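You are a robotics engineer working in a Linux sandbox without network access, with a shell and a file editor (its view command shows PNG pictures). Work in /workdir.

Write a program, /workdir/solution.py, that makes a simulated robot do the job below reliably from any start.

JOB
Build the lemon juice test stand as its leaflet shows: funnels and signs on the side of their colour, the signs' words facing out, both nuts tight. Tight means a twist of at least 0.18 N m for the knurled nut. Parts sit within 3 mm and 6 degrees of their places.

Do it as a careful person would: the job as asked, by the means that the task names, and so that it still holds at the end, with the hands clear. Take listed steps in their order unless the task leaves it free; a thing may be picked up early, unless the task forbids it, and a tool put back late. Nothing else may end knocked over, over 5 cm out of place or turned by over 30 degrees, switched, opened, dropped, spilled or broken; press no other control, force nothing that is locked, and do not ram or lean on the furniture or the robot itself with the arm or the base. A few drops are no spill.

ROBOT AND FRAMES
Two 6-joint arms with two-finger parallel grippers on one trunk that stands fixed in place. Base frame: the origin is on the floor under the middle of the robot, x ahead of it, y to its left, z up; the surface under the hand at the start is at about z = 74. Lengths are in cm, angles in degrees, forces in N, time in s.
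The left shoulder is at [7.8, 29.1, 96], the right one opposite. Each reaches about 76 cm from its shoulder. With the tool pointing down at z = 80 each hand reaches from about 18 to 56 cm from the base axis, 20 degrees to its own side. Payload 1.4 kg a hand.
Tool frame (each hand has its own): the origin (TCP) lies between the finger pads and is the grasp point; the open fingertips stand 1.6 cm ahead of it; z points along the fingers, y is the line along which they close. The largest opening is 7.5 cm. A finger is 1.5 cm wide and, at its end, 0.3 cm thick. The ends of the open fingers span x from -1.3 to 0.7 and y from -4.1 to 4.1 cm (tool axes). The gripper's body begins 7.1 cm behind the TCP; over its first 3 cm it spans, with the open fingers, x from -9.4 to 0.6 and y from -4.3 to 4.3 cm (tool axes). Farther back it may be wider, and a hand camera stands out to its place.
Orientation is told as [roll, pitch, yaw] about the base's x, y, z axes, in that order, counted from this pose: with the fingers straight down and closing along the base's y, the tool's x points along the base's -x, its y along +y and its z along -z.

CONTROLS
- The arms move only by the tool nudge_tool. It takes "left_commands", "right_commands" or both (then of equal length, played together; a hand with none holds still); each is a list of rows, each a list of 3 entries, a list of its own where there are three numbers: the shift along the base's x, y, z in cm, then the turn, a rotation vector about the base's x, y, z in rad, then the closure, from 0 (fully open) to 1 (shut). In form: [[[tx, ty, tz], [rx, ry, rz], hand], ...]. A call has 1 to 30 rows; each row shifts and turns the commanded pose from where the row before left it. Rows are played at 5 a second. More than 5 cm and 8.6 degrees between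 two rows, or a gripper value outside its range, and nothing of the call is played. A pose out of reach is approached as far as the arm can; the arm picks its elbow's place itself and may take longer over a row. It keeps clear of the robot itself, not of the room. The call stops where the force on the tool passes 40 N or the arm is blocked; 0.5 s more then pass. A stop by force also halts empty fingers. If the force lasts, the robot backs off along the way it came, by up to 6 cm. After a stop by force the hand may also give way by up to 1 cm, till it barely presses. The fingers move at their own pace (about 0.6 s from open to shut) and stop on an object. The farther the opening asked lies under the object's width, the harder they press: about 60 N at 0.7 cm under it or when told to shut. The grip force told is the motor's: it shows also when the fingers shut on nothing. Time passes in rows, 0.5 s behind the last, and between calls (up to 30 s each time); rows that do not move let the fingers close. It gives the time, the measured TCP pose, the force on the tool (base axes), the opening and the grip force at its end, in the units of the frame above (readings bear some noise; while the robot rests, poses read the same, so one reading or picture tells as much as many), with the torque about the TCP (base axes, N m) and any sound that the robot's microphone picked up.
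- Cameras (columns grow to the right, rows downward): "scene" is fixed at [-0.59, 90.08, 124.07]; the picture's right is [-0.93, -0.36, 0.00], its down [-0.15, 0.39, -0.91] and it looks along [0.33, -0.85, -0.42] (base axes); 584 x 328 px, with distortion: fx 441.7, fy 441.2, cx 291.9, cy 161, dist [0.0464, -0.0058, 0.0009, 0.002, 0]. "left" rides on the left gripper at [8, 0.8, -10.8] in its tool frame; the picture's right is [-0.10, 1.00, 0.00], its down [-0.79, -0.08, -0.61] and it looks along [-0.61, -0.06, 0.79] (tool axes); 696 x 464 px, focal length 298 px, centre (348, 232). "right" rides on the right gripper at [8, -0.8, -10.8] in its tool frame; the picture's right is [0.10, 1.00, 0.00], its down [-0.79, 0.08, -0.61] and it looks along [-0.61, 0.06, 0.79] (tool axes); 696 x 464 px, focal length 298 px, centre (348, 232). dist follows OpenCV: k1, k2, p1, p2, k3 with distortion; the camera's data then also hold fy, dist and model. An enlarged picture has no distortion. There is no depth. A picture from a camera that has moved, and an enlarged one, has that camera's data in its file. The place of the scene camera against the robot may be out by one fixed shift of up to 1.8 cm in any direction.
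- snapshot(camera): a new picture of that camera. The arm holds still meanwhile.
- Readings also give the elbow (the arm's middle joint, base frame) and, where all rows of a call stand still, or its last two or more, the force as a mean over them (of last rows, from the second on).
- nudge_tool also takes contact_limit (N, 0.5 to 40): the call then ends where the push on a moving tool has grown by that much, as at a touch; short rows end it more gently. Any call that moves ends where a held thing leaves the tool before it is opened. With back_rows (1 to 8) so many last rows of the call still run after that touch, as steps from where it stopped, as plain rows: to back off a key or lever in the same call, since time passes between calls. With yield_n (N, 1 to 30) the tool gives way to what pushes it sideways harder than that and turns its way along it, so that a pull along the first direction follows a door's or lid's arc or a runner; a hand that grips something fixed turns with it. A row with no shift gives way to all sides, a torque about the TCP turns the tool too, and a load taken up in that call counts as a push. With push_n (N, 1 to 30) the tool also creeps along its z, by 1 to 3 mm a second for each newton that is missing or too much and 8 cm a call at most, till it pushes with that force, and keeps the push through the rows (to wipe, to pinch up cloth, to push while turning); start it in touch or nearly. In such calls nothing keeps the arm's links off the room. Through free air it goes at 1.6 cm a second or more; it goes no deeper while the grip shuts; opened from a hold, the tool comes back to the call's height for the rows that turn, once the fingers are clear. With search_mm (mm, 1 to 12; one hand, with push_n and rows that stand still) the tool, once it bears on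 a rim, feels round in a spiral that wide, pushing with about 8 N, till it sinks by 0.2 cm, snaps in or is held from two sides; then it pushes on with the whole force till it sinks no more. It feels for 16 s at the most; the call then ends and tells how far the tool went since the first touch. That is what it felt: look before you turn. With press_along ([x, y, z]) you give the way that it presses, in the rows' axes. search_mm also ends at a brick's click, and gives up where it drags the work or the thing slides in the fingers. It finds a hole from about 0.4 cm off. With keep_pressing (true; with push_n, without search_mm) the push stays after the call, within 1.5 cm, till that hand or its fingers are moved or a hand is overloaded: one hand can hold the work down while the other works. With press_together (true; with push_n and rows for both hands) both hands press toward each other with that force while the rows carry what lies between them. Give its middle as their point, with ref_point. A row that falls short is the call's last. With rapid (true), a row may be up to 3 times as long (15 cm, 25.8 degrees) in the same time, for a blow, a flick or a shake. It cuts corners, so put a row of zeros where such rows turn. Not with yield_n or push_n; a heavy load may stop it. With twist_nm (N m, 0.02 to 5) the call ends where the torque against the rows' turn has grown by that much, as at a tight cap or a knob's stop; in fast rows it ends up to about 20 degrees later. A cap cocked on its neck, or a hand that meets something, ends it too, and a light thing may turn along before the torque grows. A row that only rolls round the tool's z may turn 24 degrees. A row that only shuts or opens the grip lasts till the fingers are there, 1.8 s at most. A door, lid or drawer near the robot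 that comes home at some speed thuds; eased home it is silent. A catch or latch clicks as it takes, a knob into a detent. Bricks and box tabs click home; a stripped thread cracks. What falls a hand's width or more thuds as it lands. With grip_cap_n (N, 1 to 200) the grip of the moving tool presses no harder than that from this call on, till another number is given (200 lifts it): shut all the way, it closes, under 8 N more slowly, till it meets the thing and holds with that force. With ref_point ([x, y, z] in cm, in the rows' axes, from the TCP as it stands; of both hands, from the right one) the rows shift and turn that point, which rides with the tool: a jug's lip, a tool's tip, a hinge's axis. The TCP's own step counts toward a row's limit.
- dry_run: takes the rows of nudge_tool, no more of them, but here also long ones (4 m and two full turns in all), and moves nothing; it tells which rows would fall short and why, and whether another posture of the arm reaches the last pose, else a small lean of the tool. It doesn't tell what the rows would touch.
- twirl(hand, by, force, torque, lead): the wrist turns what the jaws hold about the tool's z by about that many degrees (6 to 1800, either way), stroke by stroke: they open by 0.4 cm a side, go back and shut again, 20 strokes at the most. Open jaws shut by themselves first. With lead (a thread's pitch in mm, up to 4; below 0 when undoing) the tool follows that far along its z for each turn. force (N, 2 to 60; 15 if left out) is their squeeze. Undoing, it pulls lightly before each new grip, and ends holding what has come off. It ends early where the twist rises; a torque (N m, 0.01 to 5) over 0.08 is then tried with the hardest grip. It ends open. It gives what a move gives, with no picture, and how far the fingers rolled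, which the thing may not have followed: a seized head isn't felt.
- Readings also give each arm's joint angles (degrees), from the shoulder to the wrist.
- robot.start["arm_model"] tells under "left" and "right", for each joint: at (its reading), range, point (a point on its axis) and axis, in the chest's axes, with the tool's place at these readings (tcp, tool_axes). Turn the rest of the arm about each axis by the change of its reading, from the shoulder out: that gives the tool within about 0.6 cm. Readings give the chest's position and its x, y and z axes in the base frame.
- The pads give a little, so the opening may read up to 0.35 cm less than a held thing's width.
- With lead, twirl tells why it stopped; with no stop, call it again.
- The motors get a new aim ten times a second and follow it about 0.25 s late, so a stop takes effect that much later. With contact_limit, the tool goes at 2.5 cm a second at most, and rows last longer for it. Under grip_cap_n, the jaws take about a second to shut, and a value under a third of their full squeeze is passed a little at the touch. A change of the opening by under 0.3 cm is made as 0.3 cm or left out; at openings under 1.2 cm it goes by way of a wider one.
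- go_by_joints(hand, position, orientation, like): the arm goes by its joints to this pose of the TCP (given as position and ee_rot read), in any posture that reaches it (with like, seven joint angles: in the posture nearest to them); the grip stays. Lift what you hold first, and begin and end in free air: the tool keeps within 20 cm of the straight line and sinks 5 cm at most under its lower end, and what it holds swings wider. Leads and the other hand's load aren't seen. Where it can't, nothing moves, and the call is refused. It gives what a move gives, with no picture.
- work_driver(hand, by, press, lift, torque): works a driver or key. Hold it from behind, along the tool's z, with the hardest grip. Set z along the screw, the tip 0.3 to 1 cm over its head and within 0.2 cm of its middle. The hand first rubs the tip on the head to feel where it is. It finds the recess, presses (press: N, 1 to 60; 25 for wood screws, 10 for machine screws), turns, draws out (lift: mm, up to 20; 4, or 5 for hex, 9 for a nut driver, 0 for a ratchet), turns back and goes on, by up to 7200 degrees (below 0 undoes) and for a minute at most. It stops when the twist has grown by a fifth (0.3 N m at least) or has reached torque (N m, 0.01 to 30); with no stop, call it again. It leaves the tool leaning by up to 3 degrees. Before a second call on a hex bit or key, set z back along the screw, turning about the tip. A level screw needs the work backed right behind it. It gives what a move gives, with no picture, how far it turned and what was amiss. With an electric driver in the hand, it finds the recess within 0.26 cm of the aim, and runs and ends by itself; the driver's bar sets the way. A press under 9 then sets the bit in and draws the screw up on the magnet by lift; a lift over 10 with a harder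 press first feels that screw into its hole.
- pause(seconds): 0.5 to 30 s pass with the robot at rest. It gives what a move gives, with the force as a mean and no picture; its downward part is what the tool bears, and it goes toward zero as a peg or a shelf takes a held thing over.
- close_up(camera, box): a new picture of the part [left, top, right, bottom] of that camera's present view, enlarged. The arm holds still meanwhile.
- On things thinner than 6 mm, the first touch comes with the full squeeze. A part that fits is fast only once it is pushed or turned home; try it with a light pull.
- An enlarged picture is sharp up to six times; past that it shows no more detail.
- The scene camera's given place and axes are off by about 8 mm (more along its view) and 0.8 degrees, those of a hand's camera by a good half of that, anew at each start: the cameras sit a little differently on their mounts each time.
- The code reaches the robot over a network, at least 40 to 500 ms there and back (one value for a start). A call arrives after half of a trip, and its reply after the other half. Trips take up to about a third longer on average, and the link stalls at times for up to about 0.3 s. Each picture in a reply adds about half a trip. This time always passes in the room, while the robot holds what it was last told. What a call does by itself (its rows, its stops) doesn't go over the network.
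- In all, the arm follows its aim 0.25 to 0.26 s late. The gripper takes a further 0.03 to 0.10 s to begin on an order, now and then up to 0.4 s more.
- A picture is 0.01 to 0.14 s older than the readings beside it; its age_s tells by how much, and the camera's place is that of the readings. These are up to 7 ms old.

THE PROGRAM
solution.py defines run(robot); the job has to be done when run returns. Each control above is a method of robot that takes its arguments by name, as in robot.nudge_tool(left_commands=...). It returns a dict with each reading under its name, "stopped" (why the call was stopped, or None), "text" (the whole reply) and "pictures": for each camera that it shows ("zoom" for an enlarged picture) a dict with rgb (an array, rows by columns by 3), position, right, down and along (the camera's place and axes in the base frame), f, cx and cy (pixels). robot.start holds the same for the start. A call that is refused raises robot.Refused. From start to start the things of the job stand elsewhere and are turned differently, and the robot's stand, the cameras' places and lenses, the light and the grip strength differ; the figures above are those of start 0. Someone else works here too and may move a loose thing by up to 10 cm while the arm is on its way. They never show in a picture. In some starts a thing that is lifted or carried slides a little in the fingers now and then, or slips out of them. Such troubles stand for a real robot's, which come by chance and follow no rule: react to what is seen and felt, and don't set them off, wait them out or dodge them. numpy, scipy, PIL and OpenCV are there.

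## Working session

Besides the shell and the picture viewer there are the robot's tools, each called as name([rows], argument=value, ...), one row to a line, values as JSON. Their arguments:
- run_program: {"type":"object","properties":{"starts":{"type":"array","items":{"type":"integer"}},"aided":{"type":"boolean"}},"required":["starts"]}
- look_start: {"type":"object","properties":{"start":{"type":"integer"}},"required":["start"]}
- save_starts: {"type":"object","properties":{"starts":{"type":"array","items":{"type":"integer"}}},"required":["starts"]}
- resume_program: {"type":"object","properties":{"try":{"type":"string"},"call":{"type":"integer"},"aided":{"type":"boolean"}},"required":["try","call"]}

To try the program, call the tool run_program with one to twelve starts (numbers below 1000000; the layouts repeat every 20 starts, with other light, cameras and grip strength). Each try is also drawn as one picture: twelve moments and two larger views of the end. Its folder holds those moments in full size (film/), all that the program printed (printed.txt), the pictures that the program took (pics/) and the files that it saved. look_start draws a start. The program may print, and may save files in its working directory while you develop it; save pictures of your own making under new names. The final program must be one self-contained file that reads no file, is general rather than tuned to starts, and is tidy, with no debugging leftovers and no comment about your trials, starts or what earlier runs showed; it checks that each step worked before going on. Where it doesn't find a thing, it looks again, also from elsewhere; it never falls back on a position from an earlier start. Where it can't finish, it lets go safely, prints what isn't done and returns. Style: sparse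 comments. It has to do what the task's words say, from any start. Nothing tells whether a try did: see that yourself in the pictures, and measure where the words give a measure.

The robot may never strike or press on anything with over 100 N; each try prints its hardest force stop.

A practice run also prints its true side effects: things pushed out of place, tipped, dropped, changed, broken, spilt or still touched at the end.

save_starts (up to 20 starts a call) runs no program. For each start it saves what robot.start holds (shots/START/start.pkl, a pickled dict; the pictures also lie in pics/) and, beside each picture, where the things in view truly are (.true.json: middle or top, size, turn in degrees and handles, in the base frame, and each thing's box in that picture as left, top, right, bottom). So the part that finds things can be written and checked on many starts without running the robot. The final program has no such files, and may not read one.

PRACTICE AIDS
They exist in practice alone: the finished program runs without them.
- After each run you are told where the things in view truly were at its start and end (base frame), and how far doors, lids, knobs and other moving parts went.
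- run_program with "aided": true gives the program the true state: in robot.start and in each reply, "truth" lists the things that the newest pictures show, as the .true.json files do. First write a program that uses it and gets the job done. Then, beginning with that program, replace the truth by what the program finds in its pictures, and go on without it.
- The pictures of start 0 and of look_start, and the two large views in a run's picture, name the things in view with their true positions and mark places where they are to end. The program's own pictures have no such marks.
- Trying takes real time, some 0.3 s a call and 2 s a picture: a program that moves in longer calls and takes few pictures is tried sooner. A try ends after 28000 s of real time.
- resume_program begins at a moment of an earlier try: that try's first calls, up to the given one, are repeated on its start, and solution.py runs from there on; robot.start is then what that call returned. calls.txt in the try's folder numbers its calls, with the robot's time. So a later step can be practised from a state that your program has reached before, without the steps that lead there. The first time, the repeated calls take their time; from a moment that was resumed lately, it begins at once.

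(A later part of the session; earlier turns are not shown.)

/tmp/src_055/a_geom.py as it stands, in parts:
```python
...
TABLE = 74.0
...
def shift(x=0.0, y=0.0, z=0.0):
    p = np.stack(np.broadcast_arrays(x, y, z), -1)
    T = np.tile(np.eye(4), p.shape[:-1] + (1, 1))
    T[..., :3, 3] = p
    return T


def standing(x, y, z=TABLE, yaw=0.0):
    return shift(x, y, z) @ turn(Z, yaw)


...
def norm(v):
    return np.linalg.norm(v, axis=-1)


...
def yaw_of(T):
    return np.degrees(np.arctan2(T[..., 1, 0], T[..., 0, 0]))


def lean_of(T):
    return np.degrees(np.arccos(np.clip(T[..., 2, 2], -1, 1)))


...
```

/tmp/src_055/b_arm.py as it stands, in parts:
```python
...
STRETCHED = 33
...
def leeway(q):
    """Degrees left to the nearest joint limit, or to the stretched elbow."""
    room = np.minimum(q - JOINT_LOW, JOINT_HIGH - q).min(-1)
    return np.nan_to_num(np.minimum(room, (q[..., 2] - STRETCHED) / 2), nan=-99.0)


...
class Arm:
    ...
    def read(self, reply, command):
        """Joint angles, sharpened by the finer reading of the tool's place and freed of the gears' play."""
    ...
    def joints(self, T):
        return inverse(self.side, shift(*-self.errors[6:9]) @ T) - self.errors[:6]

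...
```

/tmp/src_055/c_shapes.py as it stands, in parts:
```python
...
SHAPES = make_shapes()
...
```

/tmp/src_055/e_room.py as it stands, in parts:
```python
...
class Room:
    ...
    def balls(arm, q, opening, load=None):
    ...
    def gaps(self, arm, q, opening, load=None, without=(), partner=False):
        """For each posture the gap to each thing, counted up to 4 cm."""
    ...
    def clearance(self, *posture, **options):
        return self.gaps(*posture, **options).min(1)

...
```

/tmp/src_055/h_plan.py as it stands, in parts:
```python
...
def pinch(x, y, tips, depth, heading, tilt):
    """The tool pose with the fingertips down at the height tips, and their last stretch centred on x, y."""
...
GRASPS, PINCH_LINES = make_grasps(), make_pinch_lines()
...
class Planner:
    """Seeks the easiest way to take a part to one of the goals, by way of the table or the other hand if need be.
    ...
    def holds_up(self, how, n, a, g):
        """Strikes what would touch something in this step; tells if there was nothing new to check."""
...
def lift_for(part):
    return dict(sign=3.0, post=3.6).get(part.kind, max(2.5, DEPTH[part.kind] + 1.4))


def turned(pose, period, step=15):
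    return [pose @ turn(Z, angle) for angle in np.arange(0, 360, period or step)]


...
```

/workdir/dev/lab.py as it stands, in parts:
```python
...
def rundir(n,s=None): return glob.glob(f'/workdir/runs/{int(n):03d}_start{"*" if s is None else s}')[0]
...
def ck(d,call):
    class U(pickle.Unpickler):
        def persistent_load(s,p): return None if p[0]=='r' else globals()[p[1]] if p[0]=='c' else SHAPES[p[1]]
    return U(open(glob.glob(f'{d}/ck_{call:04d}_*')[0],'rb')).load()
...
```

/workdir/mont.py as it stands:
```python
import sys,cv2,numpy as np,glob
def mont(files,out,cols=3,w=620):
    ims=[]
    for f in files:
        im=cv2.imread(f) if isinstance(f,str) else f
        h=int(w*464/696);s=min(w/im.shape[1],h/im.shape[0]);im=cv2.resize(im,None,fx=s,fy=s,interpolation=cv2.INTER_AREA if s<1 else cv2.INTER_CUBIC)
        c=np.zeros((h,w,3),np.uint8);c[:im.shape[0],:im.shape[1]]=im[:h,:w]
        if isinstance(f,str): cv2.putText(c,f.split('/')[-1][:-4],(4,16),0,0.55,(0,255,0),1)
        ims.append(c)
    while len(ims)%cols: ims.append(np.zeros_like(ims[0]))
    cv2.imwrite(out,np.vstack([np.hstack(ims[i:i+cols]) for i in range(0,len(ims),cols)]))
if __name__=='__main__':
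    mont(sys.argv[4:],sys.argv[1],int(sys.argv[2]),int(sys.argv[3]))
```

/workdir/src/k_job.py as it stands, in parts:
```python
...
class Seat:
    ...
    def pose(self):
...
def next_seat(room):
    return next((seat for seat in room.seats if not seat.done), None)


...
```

```bash
cd /workdir && cat src/h_plan.py
```

```text
# ---------------------------------------------------------------- choosing grasps

TILTS = (-30, -15, 0, 7, 14, 21, 28, 35, 42, 49, 56, 63)
BACK_OFF, STAND_OFF = 4.0, 9.0
AIR = (shift(*np.transpose([(31, 0, 101), (37, 0, 105)]))[:, None] @ np.block([
    [Rotation.random(2500, random_state=0).as_matrix(), np.zeros((2500, 3, 1))],
    [np.zeros((2500, 1, 3)), np.ones((2500, 1, 1))]])).reshape(-1, 4, 4)


class Grasp:
    """A tool pose in a part's frame, the opening to come with, and the width between the pads."""

    def __init__(self, pose, opening, width, cost=0.0):
        self.pose, self.opening, self.width, self.cost = pose, opening, width, cost


def pinch(x, y, tips, depth, heading, tilt):
    """The tool pose with the fingertips down at the height tips, and their last stretch centred on x, y."""
    face = grid(np.arange(-3, 0.61, 0.05), [0], np.arange(-1, 1.61, 0.05))
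    face = apply(pointing(0, tilt), face[face[:, 0] >= finger_back(face[:, 2])])
    low = face[:, 2].min()
    ahead = face[face[:, 2] < low + depth, 0].mean() if tilt else 0.0
    return standing(x, y, tips, heading) @ shift(-ahead, 0, -low) @ pointing(0, tilt)


def make_grasps():
    def family(places, tips, depth, opening, width, cost=0.0, tilts=TILTS, best=None):
        level = {tilt: pinch(0, 0, tips, depth, 0, tilt) for tilt in tilts}
        return [Grasp(standing(x, y, 0, heading) @ level[tilt], opening, width, cost + (best is not None) * max(0, (best or 0) - tilt) / 10)
                for x, y, heading in places for tilt in tilts]

    def centred(step, first=0):
        return [(0, 0, heading) for heading in range(first, 360, step)]

    rim = [(4.08 * np.sin(np.radians(a)), -4.08 * np.cos(np.radians(a)), a + side)
           for a in range(45, 316, 15) for side in (0, 180)]
    along = [(x, 0, heading) for x in (-1.6, 0, 1.6) for heading in (0, 180)]
    by_foot = [Grasp(shift(z=4.6) @ turn(Y, 180) @ g.pose, g.opening, g.width)
               for g in family(along, 3.1, 1.5, 2.2, 0.4, tilts=(0, 21, 42, 49, 63))]
    return dict(
        sign=family(centred(180, 90), 2.3, 1.8, 7.5, 5.6) + family(centred(180), 2.7, 1.8, 2.2, 0.4, 1.5) + by_foot,
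        glass=family(centred(15), 4.8, 1.8, 6.4, 4.3) + family(centred(15), 6.3, 1.3, 6.4, 4.35, 2.0, (56, 63, 67)),
        post=family(centred(90), 7.5, 1.8, 3.8, 1.8),
        bridge=family(centred(180, 90), 0.3, 0.9, 7.5, 6.9, tilts=TILTS[2:]),
        nut=family(centred(15), 0.3, 1.2, 4.4, 2.55),
        funnel=family(rim, 4.55, 0.8, 2.2, 0.45, 1.0, TILTS[1:]) + family([(0, -5.8, 90)], 4.0, 1.4, 3.2, 1.4, 0, TILTS[4:], 35)
        + family([(0, -5.8, 270)], 4.0, 1.4, 3.2, 1.4, 0.5, TILTS[2:8], 35),
        sieve=family(centred(90), 1.6, 1.4, 3.2, 1.36),
        cone=family(centred(30, 15), 1.15, 1.0, 6.6, 4.65))


def make_pinch_lines():
    """Ways to pinch a part that lies anyhow: a frame whose y is the line of closing, the width, how far the tips may pass it."""
    def across(z, width, reach, step=15, first=0):
        return [(standing(0, 0, z, heading), width, reach) for heading in range(first, 360, step)]

    def by_faces(places, width, reach):
        return [(place @ turn(X, way), width, reach) for place in places for way in (-90, 90)]

    return dict(
        sign=across(2.3, 5.6, 0.9, 180, 90) + across(2.3, 0.4, 0.6, 180),
        glass=across(3.6, 4.1, 1.0),
        post=across(6.2, 1.8, 0.9, 90),
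        bridge=across(0.6, 5.6, 0.9, 180) + by_faces(shift(0, [-1.5, 1.5], 0.6), 1.2, 0.9),
        nut=across(0.9, 2.5, 0.7),
        funnel=across(0.9, 3.66, 0.8),
        sieve=across(2.4, 1.36, 0.6, 90) + by_faces(turn(Z, np.arange(0, 360, 15)) @ shift(3.3, 0, 0.65), 1.3, 0.8),
        cone=across(1.3, 4.7, 0.9))


def make_peeks(face):
    """Poses, in a part's frame, for an empty hand whose camera is to look along the z of one of its faces."""
    mount, found = nominal_mount(0), []
    for heading, slant, roll in itertools.product(range(0, 360, 45), (10, 28), range(0, 360, 45)):
        camera = face @ turn(Z, heading) @ turn(X, slant) @ turn(Z, roll) @ shift(z=-18) @ turn(X, -22)
        found.append(Grasp(camera @ inv(mount), FULL_OPENING, FULL_OPENING))
    return found


GRASPS, PINCH_LINES = make_grasps(), make_pinch_lines()
PEEKS = dict(cone=make_peeks(np.eye(4)), sign=make_peeks(shift(z=2.3) @ turn(X, -90)))


def rescue_grasps(part):
    """Grasps from above for a part that has fallen over or lies awkwardly."""
    found = []
    for line, width, reach in PINCH_LINES[part.kind]:
        T = part.pose @ line
        closing = T[:3, 1].copy()
        level = np.cross(closing, [0, 0, 1]) + [1e-6, 0, 0]
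        T[:3, :3] = np.column_stack([level, closing, np.cross(level, closing)]) / [norm(level), 1, norm(level)]
        reach = min(reach, T[2, 3] - TABLE - abs(closing[2]) * (width / 2 + 1) - 0.12)
        balls = hand_balls(0, width + 0.8)
        for tilt in TILTS if reach > 0 else ():
            pose = inv(part.pose) @ T @ pinch(0, 0, -reach, 2 * reach, 0, tilt)
            gaps = [solid.distance(apply(pose, balls[:, :3])) - balls[:, 3] for solid in part.shape.solids]
            if np.min(gaps) > 0.1:
                found.append(Grasp(pose, min(width + 2, FULL_OPENING), width, 1 + 4 * abs(closing[2])))
    return found


def effort(arm, tools, moves, easy_tilt=50):
    """How awkward these tool poses are, with the moves (lift, back) that go with them; inf where out of reach."""
    q = arm.joints(tools)
    room = leeway(q)
    able = room > 1
    for lift, back in moves:
        room[able] = np.minimum(room[able], leeway(arm.joints(shift(z=lift) @ tools[able] @ shift(z=-back))))
    tilt = 180 - lean_of(tools)
    cost = 4 / np.maximum(room, 1) + (tilt / easy_tilt) ** 2 + (q[..., 4] / 60) ** 2 + (q[..., 5] / 150) ** 2 + (q[..., 0] / 90) ** 4
    cost += (np.maximum(56 - q[..., 2], 0) / 12) ** 2
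    return np.where(room > 1.5, cost, np.inf)


def alike(tools, tool):
    return (norm(tools[..., :3, 3] - tool[:3, 3]) < 3) & ((tools[..., :3, :3] * tool[:3, :3]).sum((-1, -2)) > 2.95)


def passing_costs(givers, takers):
    """For each pair of grasps the cost of handing over from one to the other; inf where the hands would touch."""
    def gaps(holding, coming):
        balls = np.array([np.vstack([hand_balls(0, g.opening) - [0, 0, back, 0, 0] for back in (0, 1.5, 4, STAND_OFF)]
                                    + [hand_balls(0, g.width)]) for g in coming])
        points = apply(np.array([g.pose for g in coming]), balls[..., :3])
        sizes = balls[..., 3] + 1.0 * (1 - balls[..., 4])
        return np.array([np.min([solid.distance(apply(inv(T), points)) - sizes
                                 for solid, T in hand_solids(g.pose, g.width) + [(CAMERA, g.pose)]], (0, 2)) for g in holding])

    gap = np.minimum(gaps(givers, takers), gaps(takers, givers).T)
    facing = np.array([g.pose[:3, 2] for g in givers]) @ np.array([g.pose[:3, 2] for g in takers]).T
    return np.where(gap > 0.45, 5 + facing + 0.7 / np.maximum(gap, 0.1), np.inf)


def meeting(room, part, arm, grasp, offers):
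    """A pose in the air at which one arm holds the part and the other has one of the offered poses at it."""
    poses, moves = AIR @ shift(z=-part.shape.height / 2), [(0, STAND_OFF)]
    cost = effort(arm, poses @ grasp.pose, moves, 120)
    poses, cost = poses[np.isfinite(cost)], cost[np.isfinite(cost)]
    cost = cost[:, None] + effort(arm.mate, poses[:, None] @ np.array([g.pose for g in offers]), moves, 120)
    for hand, tool in part.setbacks:
        tools = poses[:, None] @ (grasp.pose if hand is arm else np.array([g.pose for g in offers]))
        cost += 3 * alike(tools, tool)
    for n, k in zip(*np.unravel_index(np.argsort(cost, axis=None)[:min(40, np.isfinite(cost).sum())], cost.shape)):
        gap, balls = 4, []
        for hand, g in ((arm, grasp), (arm.mate, offers[k])):
            q = hand.joints(poses[n] @ g.pose @ shift(z=[0, -STAND_OFF]))
            gap = min(gap, room.clearance(hand, q, g.opening, without=[part]).min())
            balls.append(room.balls(hand, q[:1], g.opening))
        (a, size_a), (b, size_b) = balls
        apart, links = norm(a[0, :, None] - b[0]) - size_a[:, None] - size_b, len(LINK_SIZES)
        if gap > TRAVEL_GAP and min(apart[:links].min(), apart[:, :links].min()) > 3:
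            return poses[n], offers[k]
    return None


class Planner:
    """Seeks the easiest way to take a part to one of the goals, by way of the table or the other hand if need be.

    A hold is an arm with a grasp; cost rates each hold at each pose: the part's own, the goals and the stops."""

    def __init__(self, room, part, goals, anyhow=False):
        self.room, self.part, self.holder = room, part, room.holder(part)
        self.grasps = list(GRASPS[part.kind])
        if self.holder:
            self.grasps.append(Grasp(inv(self.holder.load[1]), self.holder.grasp.opening, self.holder.grasp.width))
        elif lean_of(part.pose) > 6 or anyhow:
            self.grasps += rescue_grasps(part)
        self.held, self.own = np.array([g.pose for g in self.grasps]), np.array([g.cost for g in self.grasps])
        self.moves, self.checked, self.meetings = [(lift_for(part), 0), (0, BACK_OFF)], set(), {}
        self.poses, self.first_stop = np.array([part.pose, *goals]), 1 + len(goals)
        self.poses[0, 2, 3] += max(TABLE - corners_of(part)[:, 2].min(), 0)
        self.cost = self.rate(self.poses)
        self.passing = np.full((2, len(self.grasps), len(self.grasps)), np.inf)

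    def rate(self, poses):
        tools = poses[:, None] @ self.held
        cost = np.stack([effort(arm, tools, self.moves) + self.own / 2 for arm in self.room.arms], 1)
        for arm, tool in self.part.setbacks:
            cost[:, self.room.arms.index(arm)] += 3 * alike(tools, tool)
        return cost

    def cheapest(self, changes):
        """The best series of steps (how, pose's index, arm, grasp), each but the last leading to a new hold."""
        cost, count = self.cost, len(self.grasps)
        have = cost[0].copy()
        if self.holder:
            have[:] = np.inf
            have[self.room.arms.index(self.holder), -1] = 0
        trails = {hold: [] if self.holder else [("pick", 0, *hold)] for hold in np.ndindex(have.shape)}
        best = np.inf, []
        for left in range(changes, -1, -1):
            total = have + cost[1:self.first_stop]
            n, a, g = np.unravel_index(total.argmin(), total.shape)
            if total[n, a, g] < best[0]:
                best = total[n, a, g], trails[a, g] + [("seat", n + 1, a, g)]
            if not left:
                return best
            put = (have + cost).reshape(len(cost), -1)
            put[:self.first_stop] = np.inf
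            by_table, by_air = put.min(1)[:, None, None] + cost + 3, (have[:, :, None] + self.passing)[::-1]
            further = {}
            for a, g in trails:
                n, giver = by_table[:, a, g].argmin(), by_air[a, :, g].argmin()
                if by_table[n, a, g] < by_air[a, giver, g]:
                    before = divmod(put[n].argmin(), count)
                    further[a, g] = trails[before] + [("table", n, *before), ("pick", n, a, g)]
                else:
                    further[a, g] = trails[1 - a, giver] + [("air", giver, a, g)]
            have, trails = np.minimum(by_table.min(0), by_air.min(1)), further
            have[:, len(GRASPS[self.part.kind]):] = np.inf

    def holds_up(self, how, n, a, g):
        """Strikes what would touch something in this step; tells if there was nothing new to check."""
        arm = self.room.arms[a]
        if how == "air":
            if (n, a, g) not in self.meetings:
                self.meetings[n, a, g] = meeting(self.room, self.part, arm.mate, self.grasps[n], [self.grasps[g]])
            if self.meetings[n, a, g] is None:
                self.passing[1 - a, n, g] = np.inf
            return self.meetings[n, a, g] is not None
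        if (n, a) in self.checked:
            return True
        self.checked.add((n, a))
        height = DEPTH[self.part.kind] + 0.3 if 0 < n < self.first_stop else self.part.shape.height / 2
        cameras, others = (self.poses[n] @ self.held @ arm.mount)[:, :3, 3], self.room.solids([self.part])
        for spot in apply(self.poses[n], ring(1.5, height, 4)):
            self.cost[n, a] += ~Eye(shift(*spot)).sees(cameras, others)
        least = self.part.margin * np.where(np.arange(len(self.grasps)) < len(GRASPS[self.part.kind]), 1, 0.6)
        for opening in {grasp.opening for grasp in self.grasps}:
            for lift, back in [(0, 0)] + self.moves:
                which = np.flatnonzero(np.isfinite(self.cost[n, a]) & [grasp.opening == opening for grasp in self.grasps])
                if len(which):
                    q = arm.joints(shift(z=lift) @ self.poses[n] @ self.held[which] @ shift(z=-back))
                    self.cost[n, a, which[self.room.clearance(arm, q, opening, without=[self.part]) < least[which]]] = np.inf
        return False

    def search(self, changes):
        while True:
            total, steps = self.cheapest(changes)
            if all([self.holds_up(*step) for step in steps]):
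                return total, steps

    def steps(self):
        """A list of (how, arm, grasp, the part's pose)."""
        if self.part.kind == "nut":
            self.cost[1:] += (180 - lean_of(self.poses[1:, None] @ self.held))[:, None] / 4
        if self.part.kind == "bridge":
            # Held from its end, the bridge would hide a stud.
            self.cost[1:] += np.where((self.poses[1:, 2, 3:] > TABLE + 1) & (np.abs(self.held[:, X, Y]) < 0.9), np.inf, 0)[:, None]
        total, steps = self.search(0)
        stops = free_poses(self.room, self.part) if total > 5 and self.part.kind != "sign" else []
        if stops:
            self.poses, self.cost = np.vstack([self.poses, stops]), np.vstack([self.cost, self.rate(np.array(stops))])
            total, steps = self.search(2)
        standard = len(GRASPS[self.part.kind])
        usable = [standard] if self.holder else np.flatnonzero(np.isfinite(self.cost[0]).any(0))
        for givers in (usable, np.arange(standard)):
            if total > (8 if self.part.kind == "sign" or givers is usable else 100) and len(givers):
                self.passing[:, givers, :standard] = passing_costs([self.grasps[g] for g in givers], self.grasps[:standard])
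                total, steps = self.search(4)
        if not steps and len(self.grasps) == standard and rescue_grasps(self.part):
            return Planner(self.room, self.part, self.poses[1:self.first_stop], anyhow=True).steps()
        if not steps:
            raise NoWay(f"no grasp gets the {self.part.name} to its place")
        self.total = total #dev
        return [(how, self.room.arms[a], self.grasps[g], self.meetings[n, a, g][0] if how == "air" else self.poses[n])
                for how, n, a, g in steps]


def within_grasp(room, part, poses):
    """Those of the poses from which a hand could take the part."""
    found = []
    for pose in poses:
        planner = Planner(room, Part(part.kind, pose), [])
        planner.part.margin = 1.0
        for a in range(2):
            planner.holds_up("pick", 0, a, 0)
        if np.isfinite(planner.cost).any():
            found.append(pose)
    return found


def lift_for(part):
    return dict(sign=3.0, post=3.6).get(part.kind, max(2.5, DEPTH[part.kind] + 1.4))


def turned(pose, period, step=15):
    return [pose @ turn(Z, angle) for angle in np.arange(0, 360, period or step)]


def free_poses(room, part, margin=2.2, keep_out=(), count=14):
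    """Free places on the table for a part, well spread, in many headings."""
    front, _, right, left = room.table
    places = grid(np.arange(max(front, 22), 60, 1.5), np.arange(right, left, 1.5), [TABLE])
    yaws = np.arange(0, 360, 15) + yaw_of(part.pose)
    long = part.kind == "bridge"
    outline = grid(np.arange(-14, 15, 2), (-2.8, 0, 2.8), [0]) if long else ring(part.shape.radius, 0, 12)
    outline = np.vstack([outline, np.zeros(3)])
    poses = standing(*places.T[:, :, None], yaws[:12] if long else yaws[:1]).reshape(-1, 4, 4)
    points = apply(poses, outline)
    gap = np.minimum(points[..., 0] - front + 1.0, np.minimum(points[..., 1] - right, left - points[..., 1]) - 3).min(1)
    for solid, T in room.solids([part]) + room.fixtures + list(keep_out):
        points[..., 2] = np.clip(apply(T, solid.corners)[:, 2].mean(), TABLE, TABLE + 5)
        gap = np.minimum(gap, solid.gap(T, points, 5).min(1))
        poses, points, gap = poses[gap > margin], points[gap > margin], gap[gap > margin]
    worth = gap - 0.15 * np.abs(poses[:, 0, 3] - 35) - 0.06 * np.abs(poses[:, 1, 3])
    found = []
    while len(found) < count * (4 if long else 1) and np.isfinite(worth).any():
        found.append(poses[worth.argmax()])
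        d = step_to(found[-1], poses)
        worth[(norm(d[:, :2]) < 6) & (np.abs(d[:, 5]) < 20)] = -np.inf
    return [T for pose in found for T in turned(pose, 180 * long)]
```

```bash
cd /workdir && for s in 213 233 253 273; do echo == $s; grep -E "^[0-9].* (sieve|cone|.*funnel) \[" runs/060_start$s/say.txt | cut -c1-230; grep -E "TROUBLE|REOPEN" runs/060_start$s/say.txt | tr -s ' ' | tr '\n' ';' | cut -c1-700; echo; done
```

```text
== 213
2084.9 1050 red funnel [('pick', 'right', 56, [ 66.46, -22.71])), ('seat', 'right', 56, [62.12,  8.33]))]
2103.2 1061 red funnel [('seat', 'right', 55, [62.12,  8.33]))]
2138.8 1086 blue funnel [('pick', 'right', 49, [ 67.57, -36.23])), ('seat', 'right', 49, [62.76, -2.01]))]
2153.6 1094 blue funnel [('seat', 'right', 49, [62.76, -2.01]))]
2189.3 1120 sieve [('pick', 'right', 14, [ 52.13, -25.08])), ('table', 'right', 14, [45.5, -1.5])), ('pick', 'left', 49, [45.5, -1.5])), ('seat', 'left', 49, [62.18,  8.5 ]))]
2194.0 1122 sieve [('pick', 'right', 14, [ 52.24, -25.04])), ('table', 'right', 14, [47.,  0.])), ('pick', 'left', 49, [47.,  0.])), ('seat', 'left', 49, [62.18,  8.5 ]))]
2205.8 1130 sieve [('table', 'right', 14, [47.,  0.])), ('pick', 'left', 49, [47.,  0.])), ('seat', 'left', 49, [62.18,  8.5 ]))]
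2220.3 1138 sieve [('pick', 'left', 49, [46.66, -0.06])), ('seat', 'left', 49, [62.18,  8.5 ]))]
2241.2 1148 sieve [('seat', 'left', 48, [62.18,  8.5 ]))]
2270.1 1167 sieve [('pick', 'right', 49, [ 52.21, -43.74])), ('seat', 'right', 49, [62.95, -2.01]))]
2280.8 1170 sieve [('pick', 'right', 49, [ 52.42, -43.79])), ('seat', 'right', 49, [62.95, -2.01]))]
2294.2 1179 sieve [('seat', 'right', 49, [62.95, -2.01]))]
2334.9 1205 cone [('pick', 'left', 42, [ 45.2, -13.6])), ('seat', 'left', 42, [62.32,  8.34]))]
2356.2 1214 cone [('seat', 'left', 41, [62.32,  8.34]))]
2372.5 1219 cone [('table', 'left', 41, [47. , 10.5])), ('pick', 'left', 42, [47. , 10.5])), ('seat', 'left', 42, [62.32,  8.34]))]
2393.9 1228 cone [('pick', 'left', 42, [47.39, 10.33])), ('seat', 'left', 42, [62.32,  8.34]))]
2408.0 1237 cone [('seat', 'left', 41, [62.32,  8.34]))]
2438.9 1257 cone [('pick', 'right', 49, [34.58, -4.84])), ('seat', 'right', 49, [62.82, -2.18]))]
2460.9 1267 cone [('seat', 'right', 48, [62.82, -2.18]))]
2476.2 1272 cone [('seat', 'right', 48, [62.82, -2.18]))]

== 233
2494.5 1200 red funnel [('pick', 'right', 63, [ 66.45, -22.73])), ('seat', 'right', 63, [62.15,  8.53]))]
2509.9 1209 red funnel [('seat', 'right', 62, [62.15,  8.53]))]
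2553.5 1237 blue funnel [('pick', 'right', 49, [ 67.49, -36.12])), ('seat', 'right', 49, [62.61, -1.88]))]
2571.4 1246 blue funnel [('seat', 'right', 48, [62.61, -1.88]))]
2617.4 1276 sieve [('pick', 'right', 14, [ 52.14, -24.92])), ('table', 'right', 14, [47., -1.])), ('pick', 'left', 49, [47., -1.])), ('seat', 'left', 49, [62.13,  8.59]))]
2622.6 1278 sieve [('pick', 'right', 14, [ 52.22, -24.93])), ('table', 'right', 14, [45.5, -1. ])), ('pick', 'left', 49, [45.5, -1. ])), ('seat', 'left', 49, [62.13,  8.59]))]
2640.2 1289 sieve [('table', 'right', 14, [45.5, -1. ])), ('pick', 'left', 49, [45.5, -1. ])), ('seat', 'left', 49, [62.13,  8.59]))]
2656.4 1297 sieve [('pick', 'left', 49, [45.6 , -1.07])), ('seat', 'left', 49, [62.13,  8.59]))]
2678.9 1307 sieve [('seat', 'left', 48, [62.13,  8.59]))]
2707.1 1324 sieve [('pick', 'right', 49, [ 52.24, -43.54])), ('seat', 'right', 49, [62.87, -1.89]))]
2718.5 1327 sieve [('pick', 'right', 49, [ 52.4 , -43.69])), ('seat', 'right', 49, [62.87, -1.89]))]
2733.3 1336 sieve [('table', 'right', 48, [47., -1.])), ('pick', 'right', 49, [47., -1.])), ('seat', 'right', 49, [62.87, -1.89]))]
2750.6 1344 sieve [('pick', 'right', 49, [47.37, -0.74])), ('seat', 'right', 49, [62.87, -1.89]))]
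2763.8 1353 sieve [('seat', 'right', 49, [62.87, -1.89]))]
2795.2 1372 cone [('pick', 'left', 42, [ 45.25, -13.47])), ('seat', 'left', 42, [62.24,  8.44]))]
2822.5 1384 cone [('seat', 'left', 41, [62.24,  8.44]))]
2839.6 1389 cone [('table', 'left', 41, [47. ,  9.5])), ('pick', 'left', 42, [47. ,  9.5])), ('seat', 'left', 42, [62.24,  8.44]))]
2862.5 1398 cone [('pick', 'left', 42, [47.43,  9.34])), ('seat', 'left', 42, [62.24,  8.44]))]
2879.7 1408 cone [('seat', 'left', 41, [62.24,  8.44]))]
2929.2 1439 cone [('pick', 'right', 49, [34.55, -4.81])), ('seat', 'right', 49, [62.8 , -1.95]))]
2954.4 1450 cone [('seat', 'right', 48, [62.8 , -1.95]))]
2970.8 1455 cone [('seat', 'right', 48, [62.8 , -1.95]))]
 TROUBLE the fingers missed the bridge;

== 253
2387.6 1066 red funnel [('pick', 'right', 56, [ 66.28, -22.71])), ('seat', 'right', 56, [62.08,  8.47]))]
2408.5 1077 red funnel [('seat', 'right', 55, [62.08,  8.47]))]
2511.2 1121 blue funnel [('pick', 'right', 49, [ 67.4, -36.1])), ('seat', 'right', 49, [62.7 , -1.96]))]
2583.1 1137 blue funnel [('pick', 'right', 49, [ 67.67, -35.89])), ('seat', 'right', 49, [62.7 , -1.96]))]
2612.8 1146 blue funnel [('seat', 'right', 49, [62.7 , -1.96]))]
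2740.1 1228 sieve [('pick', 'right', 14, [ 52.08, -24.95])), ('table', 'right', 14, [47., -1.])), ('pick', 'left', 49, [47., -1.])), ('seat', 'left', 49, [62.06,  8.43]))]
2744.9 1230 sieve [('pick', 'right', 14, [ 52.14, -24.9 ])), ('table', 'right', 14, [45.5, -1. ])), ('pick', 'left', 49, [45.5, -1. ])), ('seat', 'left', 49, [62.06,  8.43]))]
2760.2 1239 sieve [('table', 'right', 14, [45.5, -1. ])), ('pick', 'left', 49, [45.5, -1. ])), ('seat', 'left', 49, [62.06,  8.43]))]
2776.6 1247 sieve [('pick', 'left', 49, [45.62, -0.76])), ('seat', 'left', 49, [62.06,  8.43]))]
2799.8 1257 sieve [('seat', 'left', 48, [62.06,  8.43]))]
2852.0 1288 sieve [('pick', 'right', 49, [ 52.15, -43.6 ])), ('seat', 'right', 49, [62.96, -1.95]))]
2863.6 1291 sieve [('pick', 'right', 49, [ 52.46, -43.76])), ('seat', 'right', 49, [62.96, -1.95]))]
2879.1 1300 sieve [('seat', 'right', 49, [62.96, -1.95]))]
2916.6 1320 cone [('pick', 'left', 42, [ 45.08, -13.49])), ('seat', 'left', 42, [62.19,  8.48]))]
2943.2 1331 cone [('seat', 'left', 41, [62.19,  8.48]))]
2961.2 1336 cone [('table', 'left', 41, [47. ,  9.5])), ('pick', 'left', 42, [47. ,  9.5])), ('seat', 'left', 42, [62.19,  8.48]))]
2985.2 1345 cone [('pick', 'left', 42, [47.27,  9.44])), ('seat', 'left', 42, [62.19,  8.48]))]
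3001.9 1354 cone [('seat', 'left', 42, [62.19,  8.48]))]
3035.7 1373 cone [('pick', 'right', 49, [34.45, -4.83])), ('seat', 'right', 49, [62.79, -2.  ]))]
3062.3 1384 cone [('seat', 'right', 48, [62.79, -2.  ]))]
3078.8 1389 cone [('seat', 'right', 49, [62.79, -2.  ]))]
 TROUBLE the red funnel has not stayed where it was put; TROUBLE the blue funnel is not where it was;

== 273
1939.9 997 red funnel [('pick', 'right', 56, [ 66.5 , -22.72])), ('seat', 'right', 56, [62.16,  8.41]))]
1955.7 1007 red funnel [('seat', 'right', 56, [62.16,  8.41]))]
1984.7 1028 blue funnel [('pick', 'right', 49, [ 67.35, -36.19])), ('seat', 'right', 49, [62.86, -2.11]))]
2004.2 1040 blue funnel [('seat', 'right', 49, [62.86, -2.11]))]
2057.0 1080 sieve [('pick', 'right', 14, [ 52.17, -25.02])), ('table', 'right', 14, [45.5, -1.5])), ('pick', 'left', 49, [45.5, -1.5])), ('seat', 'left', 49, [62.31,  8.54]))]
2061.4 1082 sieve [('pick', 'right', 14, [ 52.2 , -25.01])), ('table', 'right', 14, [47.,  0.])), ('pick', 'left', 49, [47.,  0.])), ('seat', 'left', 49, [62.31,  8.54]))]
2074.2 1091 sieve [('table', 'right', 14, [47.,  0.])), ('pick', 'left', 49, [47.,  0.])), ('seat', 'left', 49, [62.31,  8.54]))]
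2088.7 1099 sieve [('pick', 'left', 49, [46.89,  0.21])), ('seat', 'left', 49, [62.31,  8.54]))]
2109.1 1109 sieve [('seat', 'left', 48, [62.31,  8.54]))]
2135.2 1127 sieve [('pick', 'right', 49, [ 52.18, -43.61])), ('seat', 'right', 49, [63.09, -1.91]))]
2145.7 1130 sieve [('pick', 'right', 49, [ 52.42, -43.74])), ('seat', 'right', 49, [63.09, -1.91]))]
2159.3 1139 sieve [('seat', 'right', 49, [63.09, -1.91]))]
2187.7 1158 cone [('pick', 'left', 42, [ 45.23, -13.52])), ('seat', 'left', 42, [62.29,  8.4 ]))]
2210.5 1169 cone [('seat', 'left', 41, [62.29,  8.4 ]))]
2226.6 1174 cone [('table', 'left', 41, [47.,  9.])), ('pick', 'left', 42, [47.,  9.])), ('seat', 'left', 42, [62.29,  8.4 ]))]
2247.4 1183 cone [('pick', 'left', 42, [47.36,  8.74])), ('seat', 'left', 42, [62.29,  8.4 ]))]
2263.5 1194 cone [('seat', 'left', 41, [62.29,  8.4 ]))]
2298.3 1217 cone [('pick', 'right', 49, [34.55, -4.85])), ('seat', 'right', 49, [62.96, -2.09]))]
2327.1 1232 cone [('seat', 'right', 47, [62.96, -2.09]))]
2340.3 1236 cone [('seat', 'right', 47, [62.96, -2.09]))]
```

```bash
cd /workdir && python3 - <<'E'
import cv2,numpy as np,glob,re
fs=sorted(glob.glob('runs/059_start213/pics/*_zoom.png'),key=lambda f:int(re.findall(r'(\d+)_zoom',f)[0]))
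fs=[f for f in fs if 1255<=int(re.findall(r'(\d+)_zoom',f)[0])<=1346][:24]
ims=[]
for f in fs:
    im=cv2.resize(cv2.imread(f),(260,190));cv2.putText(im,f.split('/')[-1][:4],(3,15),0,.5,(0,0,255),1);ims.append(im)
while len(ims)%6: ims.append(ims[0]*0)
cv2.imwrite('v/a.png',np.vstack([np.hstack(ims[i:i+6]) for i in range(0,len(ims),6)]))
E
```

```text
(no output)
```

View /workdir/v/a.png

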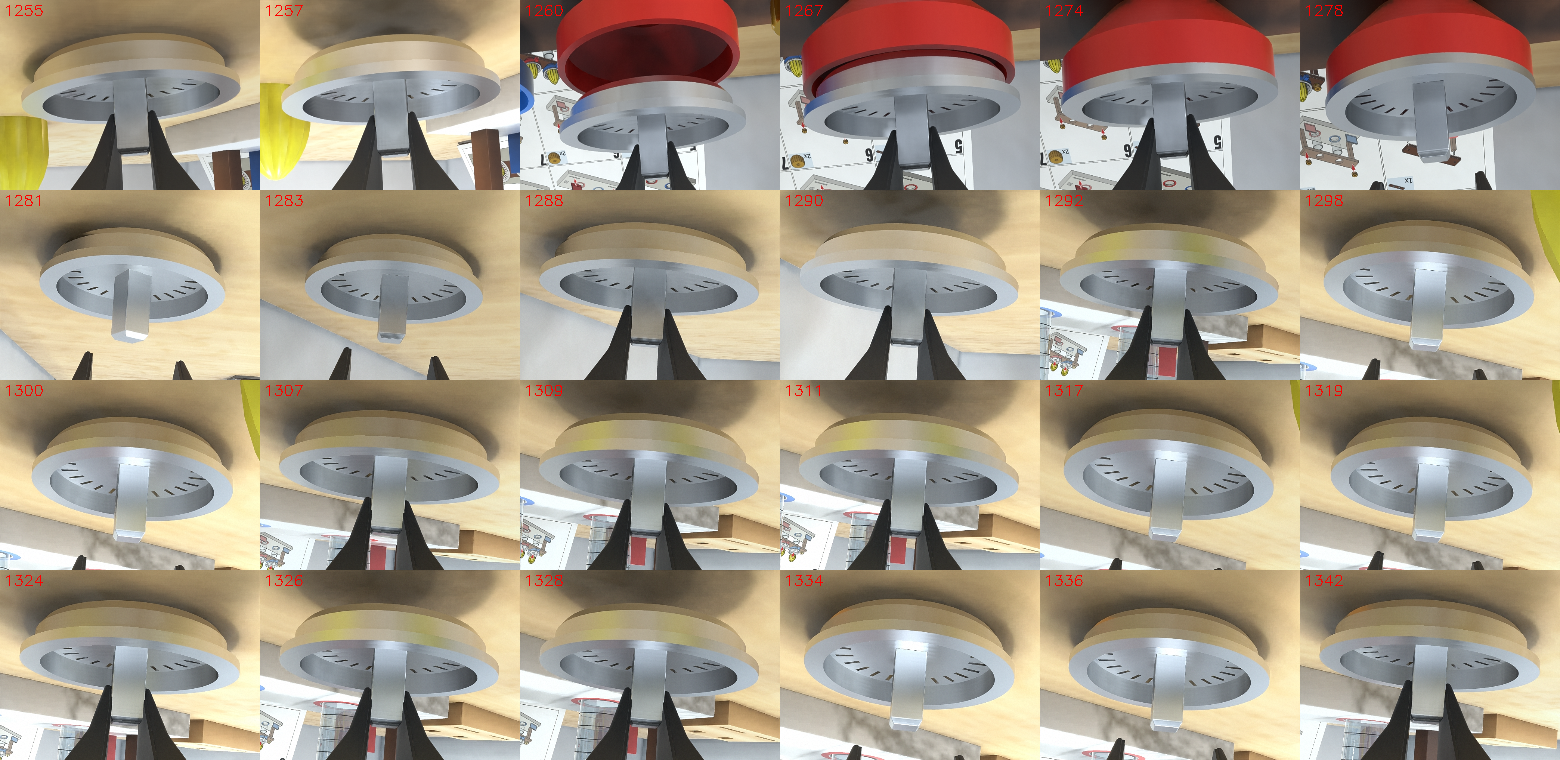

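```bash
cd /workdir && cat dev/p6b.py; sed -n 1,200p src/b_arm.py | grep -n "def leeway" -A12; grep -n "LIMITS\|RANGE" src/*.py | head; ls runs/060_start233/ck*; grep -n "2718.5 1327" -A22 runs/060_start233/say.txt | cut -c1-200
```

```text
exec(open('/workdir/dev/lab.py').read())
say=lambda *a:None
room=ck(rundir(*sys.argv[1].split(':')),int(sys.argv[2]));seat=next_seat(room)
for p in room.parts: p.shape=SHAPES[p.kind]
T=seat.pose();p=min([p for p in room.parts if (p.kind,p.colour)==(seat.kind,seat.colour) and not p.done],key=lambda p:norm(p.pose[:2,3]-T[:2,3]))
if len(sys.argv)>3: p.pose=standing(*map(float,sys.argv[3:5]),p.pose[2,3],float(sys.argv[5]))
print(room.table,[(q.name,q.pose[:2,3].round().tolist(),round(yaw_of(q.pose))) for q in room.parts])
P=Planner(room,p,turned(T,p.shape.period));c0=P.cost.copy()
names=['table']+[q.name for q in room.parts if q is not p for s in q.solids()]+['fix']*len(room.fixtures)+['wall']*2+['body']*4
for n in range(min(3,len(P.poses))):
    for a in (0,1):
        P.holds_up('x',n,a,0)
        for g in np.flatnonzero(np.isfinite(c0[n,a]))[:14]:
            G=P.grasps[g];arm=room.arms[a]
            q=np.array([arm.joints(shift(z=l)@P.poses[n]@G.pose@shift(z=-b)) for l,b in [(0,0)]+P.moves])
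            C,R=room.balls(arm,q,G.opening);gg=room.gaps(arm,q,G.opening,without=[p])
            k=np.unravel_index(gg.argmin(),gg.shape);S=room.solids([p])+room.fixtures+room.walls+BODY
            b=(S[k[1]-1][0].distance(apply(inv(S[k[1]-1][1]),C[k[0]]))-R).argmin() if k[1] else (C[k[0],:,2]-R).argmin()
            print(n,arm.name,g,round(180-lean_of(G.pose)),round(c0[n,a,g],1),round(P.cost[n,a,g],1),gg.min().round(2),int(k[0]),names[k[1]],b)
print(len(free_poses(room,p)))
try: print([(h,a.name,round(180-lean_of(g.pose)),round(g.pose[0,1],1),T[:2,3]) for h,a,g,T in P.steps()])
except Trouble as e: print(e)
50:def leeway(q):
51-    """Degrees left to the nearest joint limit, or to the stretched elbow."""
52-    room = np.minimum(q - JOINT_LOW, JOINT_HIGH - q).min(-1)
53-    return np.nan_to_num(np.minimum(room, (q[..., 2] - STRETCHED) / 2), nan=-99.0)
54-
55-
56-def loading(q):
57-    """Friction and sag of each joint as angles; both grow with the weight that it bears."""
58-    a = np.radians(np.cumsum(q[1:4]))
59-    wrist = (0.089 + 0.067 * np.cos(np.radians(q[4]))) * np.sin(a[2])
60-    elbow = wrist + 0.55 * np.sin(a[1] - 0.24)
61-    shoulder = elbow + 0.9 * np.sin(a[0])
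62-    return FRICTION + [0, 1.25 * abs(shoulder), 0, 4 * abs(wrist), 0, 0], np.array([0, -0.35 * shoulder, -0.3 * elbow, 0, 0, 0])
runs/060_start233/ck_0046_survey.pkl
runs/060_start233/ck_0125_sign1.pkl
runs/060_start233/ck_0227_sign-1.pkl
runs/060_start233/ck_0264_glass1.pkl
runs/060_start233/ck_0301_glass-1.pkl
runs/060_start233/ck_0337_post1.pkl
runs/060_start233/ck_0391_post-1.pkl
runs/060_start233/ck_0482_bridge0.pkl
runs/060_start233/ck_0692_nut1.pkl
runs/060_start233/ck_1199_nut-1.pkl
runs/060_start233/ck_1236_funnel1.pkl
runs/060_start233/ck_1275_funnel-1.pkl
runs/060_start233/ck_1323_sieve1.pkl
runs/060_start233/ck_1371_sieve-1.pkl
runs/060_start233/ck_1438_cone1.pkl
runs/060_start233/ck_1472_cone-1.pkl
826:2718.5 1327 sieve [('pick', 'right', 49, [ 52.4 , -43.69])), ('seat', 'right', 49, [62.87, -1.89]))]
827-    see sieve 0.76 0.59 152 [ 0.13  0.12  0.   -0.33 -0.06  1.32]
828-    came [-0.34 -0.08 -0.24  0.35  0.41 -0.01]
829-     trim 1 [ 0.01 -0.01 -0.    0.31 -0.71  0.26]
830-    width 1.26
831-    held sieve 0.82 0.78 121 [ 0.04 -0.05 -0.02  0.39 -0.23 -0.32] 
832-    held sieve 0.79 0.7 121 [ 0.   -0.   -0.    0.01  0.02 -0.01] 
833-2733.3 1336 sieve [('table', 'right', 48, [47., -1.])), ('pick', 'right', 49, [47., -1.])), ('seat', 'right', 49, [62.87, -1.89]))]
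834-    held sieve 0.77 0.74 125 [ 0.26 -0.01  0.24  0.09 -0.47 -0.08] 
835-    set [ 0.2   0.19 -0.13  0.22 -0.23  0.12]
836-    see sieve 0.75 0.65 152 [ 0.16  0.06 -0.05  0.56 -0.14  1.34]
837-    see sieve 0.76 0.67 152 [ 0.16  0.07  0.07  0.57 -0.14  1.32]
838-2750.6 1344 sieve [('pick', 'right', 49, [47.37, -0.74])), ('seat', 'right', 49, [62.87, -1.89]))]
839-    see sieve 0.77 0.7 151 [-0.18 -0.07 -0.12  0.41  0.18  0.05]
840-    came [-0.23 -0.19 -0.33 -0.61  0.72  0.13]
841-     trim 1 [-0.01 -0.04 -0.12 -0.07 -0.06  0.02]
842-    width 1.25
843-    held sieve 0.82 0.74 123 [-0.06 -0.    0.02 -0.14 -0.31  0.31] 
844-    held sieve 0.79 0.77 123 [ 0.   -0.   -0.    0.03  0.02  0.02] 
845-2763.8 1353 sieve [('seat', 'right', 49, [62.87, -1.89]))]
846-    held sieve 0.76 0.71 125 [ 0.19 -0.01  0.18  0.02 -0.06 -0.2 ] 
847-    base blue funnel 0.91 0.81 76 [-0.28 -0.22 -0.41 -0.29  0.56  0.  ]
848-    came [0.02 0.06 1.33 0.16 0.08 0.02]
```

```bash
cd /workdir && cat > dev/p7.py <<'E'
exec(open('/workdir/dev/lab.py').read())
say=lambda *a:None
room=ck(rundir(*sys.argv[1].split(':')),int(sys.argv[2]));seat=next_seat(room)
for p in room.parts: p.shape=SHAPES[p.kind]
T=seat.pose();p=min([p for p in room.parts if (p.kind,p.colour)==(seat.kind,seat.colour) and not p.done],key=lambda p:norm(p.pose[:2,3]-T[:2,3]))
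P=Planner(room,p,turned(T,p.shape.period));c0=P.cost.copy()
print(STRETCHED)
for n in range(1,len(P.poses)):
    for a in (0,1):
        P.holds_up('x',n,a,0)
        if n>1: continue
        for g in np.flatnonzero(np.isfinite(c0[n,a])):
            G=P.grasps[g];arm=room.arms[a]
            q=np.array([arm.joints(shift(z=l)@P.poses[n]@G.pose@shift(z=-b)) for l,b in [(0,0)]+P.moves])
            print(n,arm.name,g,round(180-lean_of(G.pose)),round(c0[n,a,g],1),round(P.cost[n,a,g],1),leeway(q).round(1),room.clearance(arm,q,G.opening,without=[p]).round(2),q[0].round())
E
python3 dev/p7.py 60:233 1323; grep -E "gap|stroke|tighten|MISSED|TROUBLE" runs/060_start233/say.txt | awk '{print $1}' | uniq -c | tr '\n' ' ' | cut -c1-600; grep -E "^   gap" runs/060_start233/say.txt | awk '{printf "%.2f ",$2}'; grep -E "^   stroke" runs/060_start233/say.txt | awk '{printf "%s ",$2}'
```

```text
33
1 left 47 63 2.4 5.4 [12.6 10.5 17.8] [1.42 3.92 3.25] [-37.  54.  58.  10. -35. -20.]
1 right 45 49 2.9 2.9 [ 7.2  3.2 12.3] [1.42 3.92 4.  ] [30. 54. 47. 31. 20. 20.]
1 right 46 56 1.7 1.7 [15.4 13.1 20.2] [1.42 3.92 3.67] [31. 48. 64. 14. 22. 18.]
1 right 47 63 2.0 5.0 [21.1 19.4 26. ] [1.42 3.92 3.25] [32. 45. 75. -1. 25. 16.]
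      1 TROUBLE       1 gap       3 stroke       1 gap       3 stroke       1 gap       3 stroke       1 gap       3 stroke       1 gap       3 stroke       1 gap       3 stroke       1 gap       3 stroke       1 gap       3 stroke       1 gap       1 stroke       2 tighten       1 gap       3 stroke       1 gap       3 stroke       1 gap       3 stroke       1 gap       3 stroke       1 gap       3 stroke       1 gap       3 stroke       1 gap       3 stroke       1 gap       3 stroke       1 gap       3 stroke       1 gap       3 stroke       1 gap       3 stroke       1 gap       3 stroke  
0.58 0.54 0.47 0.39 0.32 0.24 0.16 0.08 0.01 0.65 0.59 0.55 0.52 0.48 0.44 0.41 0.37 0.33 0.29 0.25 0.21 0.18 0.13 0.08 0.04 90 90 90 90 90 90 90 90 90 90 90 90 90 90 90 90 90 90 90 90 90 90 90 90 33 60 60 59 59 59 59 59 59 59 59 59 59 59 59 59 59 59 60 59 59 59 59 59 59 59 59 59 59 59 59 59 59 59 59 59 59 59 59 59 59 59 59 59 59 59 47 
```

```bash
cd /workdir && cat > dev/p8.py <<'E'
exec(open('/workdir/dev/lab.py').read())
say=lambda *a:None
for c in (1275,1323,1371,1438):
    room=ck(rundir('60','233'),c);seat=next_seat(room)
    for p in room.parts: p.shape=SHAPES[p.kind]
    T=seat.pose();p=min([p for p in room.parts if (p.kind,p.colour)==(seat.kind,seat.colour) and not p.done],key=lambda p:norm(p.pose[:2,3]-T[:2,3]))
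    print(seat.name,T[:3,3])
    op=GRASPS[p.kind][0].opening
    for arm in room.arms:
      for tips,depth in (((1.6,1.4),(2.0,1.1)) if p.kind=='sieve' else ((1.15,1.0),(1.6,1.0),(2.0,1.0))):
        for tilt in (42,49,52,56):
            best=None
            for h in (range(0,360,90) if p.kind=='sieve' else range(15,360,30)):
                G=standing(0,0,0,h)@pinch(0,0,tips,depth,0,tilt)
                q=np.array([arm.joints(shift(z=l)@T@G@shift(z=-b)) for l,b in [(0,0),(lift_for(p),0),(0,4)]])
                l=leeway(q).min()
                if best is None or l>best[0]: best=l,h,G,q
            l,h,G,q=best
            if l<0: continue
            P=standing(45,0,TABLE,yaw_of(T));qt=arm.joints(P@G)[None]
            C,R=room.balls(arm,qt,op);low=C[0,:,2]-R-TABLE
            print('  ',arm.name,tips,tilt,h,'leeway',round(l,1),'seatclear',room.clearance(arm,q,op,without=[p]).min().round(2),'table',room.gaps(arm,qt,op,without=[p])[0,0].round(2), low.argmin(), round(low.min(),2))
E
python3 dev/p8.py; grep -n "cone\|sieve" src/c_shapes.py; grep -n "def gaps" -A22 src/e_room.py
```

```text
sieve on the red side [62.13  8.59 89.6 ]
   left 1.6 42 270 leeway 4.2 seatclear 1.42 table 2.43 9 2.43
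   left 1.6 49 270 leeway 13.8 seatclear 1.42 table 2.42 71 2.42
   left 1.6 52 270 leeway 16.8 seatclear 1.42 table 1.62 71 1.62
   left 1.6 56 270 leeway 20.3 seatclear 1.42 table 0.55 71 0.55
   left 2.0 42 270 leeway 3.6 seatclear 1.82 table 2.83 9 2.83
   left 2.0 49 270 leeway 13.5 seatclear 1.82 table 2.82 71 2.82
   left 2.0 52 270 leeway 16.6 seatclear 1.82 table 2.02 71 2.02
   left 2.0 56 270 leeway 20.2 seatclear 1.82 table 0.95 71 0.95
sieve on the blue side [62.87 -1.89 89.54]
   left 1.6 56 270 leeway 0.6 seatclear 1.42 table 0.55 71 0.55
   left 2.0 56 270 leeway 0.3 seatclear 1.82 table 0.95 71 0.95
   right 1.6 49 270 leeway 3.2 seatclear 1.42 table 2.42 71 2.42
   right 1.6 52 270 leeway 8.2 seatclear 1.42 table 1.62 71 1.62
   right 1.6 56 270 leeway 13.1 seatclear 1.42 table 0.55 71 0.55
   right 2.0 49 270 leeway 2.8 seatclear 1.82 table 2.82 71 2.82
   right 2.0 52 270 leeway 7.9 seatclear 1.82 table 2.02 71 2.02
   right 2.0 56 270 leeway 13.0 seatclear 1.82 table 0.95 71 0.95
cone on the red side [62.24  8.44 90.1 ]
   left 1.15 42 255 leeway 5.9 seatclear 1.08 table 1.98 9 1.98
   left 1.15 49 255 leeway 15.4 seatclear 1.08 table 1.97 71 1.97
   left 1.15 52 255 leeway 18.5 seatclear 1.08 table 1.17 71 1.17
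   left 1.15 56 255 leeway 22.1 seatclear 1.08 table 0.1 71 0.1
   left 1.6 42 255 leeway 5.0 seatclear 1.53 table 2.43 9 2.43
   left 1.6 49 255 leeway 14.9 seatclear 1.53 table 2.42 71 2.42
   left 1.6 52 255 leeway 18.1 seatclear 1.53 table 1.62 71 1.62
   left 1.6 56 255 leeway 21.7 seatclear 1.53 table 0.55 71 0.55
   left 2.0 42 255 leeway 4.2 seatclear 1.93 table 2.83 9 2.83
   left 2.0 49 255 leeway 14.5 seatclear 1.93 table 2.82 71 2.82
   left 2.0 52 255 leeway 17.7 seatclear 1.93 table 2.02 71 2.02
   left 2.0 56 255 leeway 21.4 seatclear 1.93 table 0.95 71 0.95
cone on the blue side [62.8  -1.95 90.  ]
   left 1.15 52 315 leeway 3.4 seatclear 1.08 table 1.17 71 1.17
   left 1.15 56 315 leeway 9.7 seatclear 1.08 table 0.1 71 0.1
   left 1.6 52 315 leeway 2.5 seatclear 1.53 table 1.62 71 1.62
   left 1.6 56 315 leeway 9.1 seatclear 1.53 table 0.55 71 0.55
   left 2.0 52 315 leeway 1.6 seatclear 1.93 table 2.02 71 2.02
   left 2.0 56 315 leeway 8.6 seatclear 1.93 table 0.95 71 0.95
   right 1.15 49 15 leeway 6.7 seatclear 1.08 table 1.97 71 1.97
   right 1.15 52 15 leeway 11.2 seatclear 1.08 table 1.17 71 1.17
   right 1.15 56 15 leeway 15.8 seatclear 1.08 table 0.1 71 0.1
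   right 1.6 49 15 leeway 6.0 seatclear 1.53 table 2.42 71 2.42
   right 1.6 52 15 leeway 10.6 seatclear 1.53 table 1.62 71 1.62
   right 1.6 56 15 leeway 15.4 seatclear 1.53 table 0.55 71 0.55
   right 2.0 49 15 leeway 5.3 seatclear 1.93 table 2.82 71 2.82
   right 2.0 52 15 leeway 10.1 seatclear 1.93 table 2.02 71 2.02
   right 2.0 56 15 leeway 14.9 seatclear 1.93 table 0.95 71 0.95
119:    sieve = Shape(
126:    cone = Shape(
138:                funnel=funnel, sieve=sieve, cone=cone, socket=socket, rack=rack)
205:        self.done, self.keyed = False, kind != "cone"
44:    def gaps(self, arm, q, opening, load=None, without=(), partner=False):
45-        """For each posture the gap to each thing, counted up to 4 cm."""
46-        centres, radii = self.balls(arm, np.atleast_2d(q), opening, load)
47-        found = [(centres[..., 2] - TABLE - radii).min(1)]
48-        for solid, T in self.solids(without) + self.fixtures + self.walls + BODY:
49-            found.append((solid.gap(T, centres, radii + 4) - radii).min(1))
50-        if partner:
51-            mate = arm.mate
52-            there, sizes = self.balls(mate, mate.q[None], mate.opening, mate.load)
53-            mine, theirs = (np.flatnonzero((r > 1.6) | (np.arange(len(r)) % 3 == 0)) for r in (radii, sizes))
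54-            found.append((norm(centres[:, mine, None] - there[0, theirs]) - radii[mine, None] - sizes[theirs]).min((1, 2)) - 2)
55-        return np.minimum(np.stack(found, 1), 4)
56-
57-    def clearance(self, *posture, **options):
58-        return self.gaps(*posture, **options).min(1)
59-
60-    @staticmethod
61-    def waypoints(arm, ends):
62-        """Postures to go by: above the ends, drawn back as far as reach demands; high over the table; round the ends."""
63-        above, rng = [], np.random.default_rng(1)
64-        for q, height in itertools.product(ends, (3, 6, 10, 15, 21)):
65-            ways = arm.joints(standing(0, 0, height, q[0]) @ shift(-np.arange(0, 20, 2)) @ turn(Z, -q[0]) @ arm.tool_at(q))
66-            above += list(ways[leeway(ways) > 1][:1])
```

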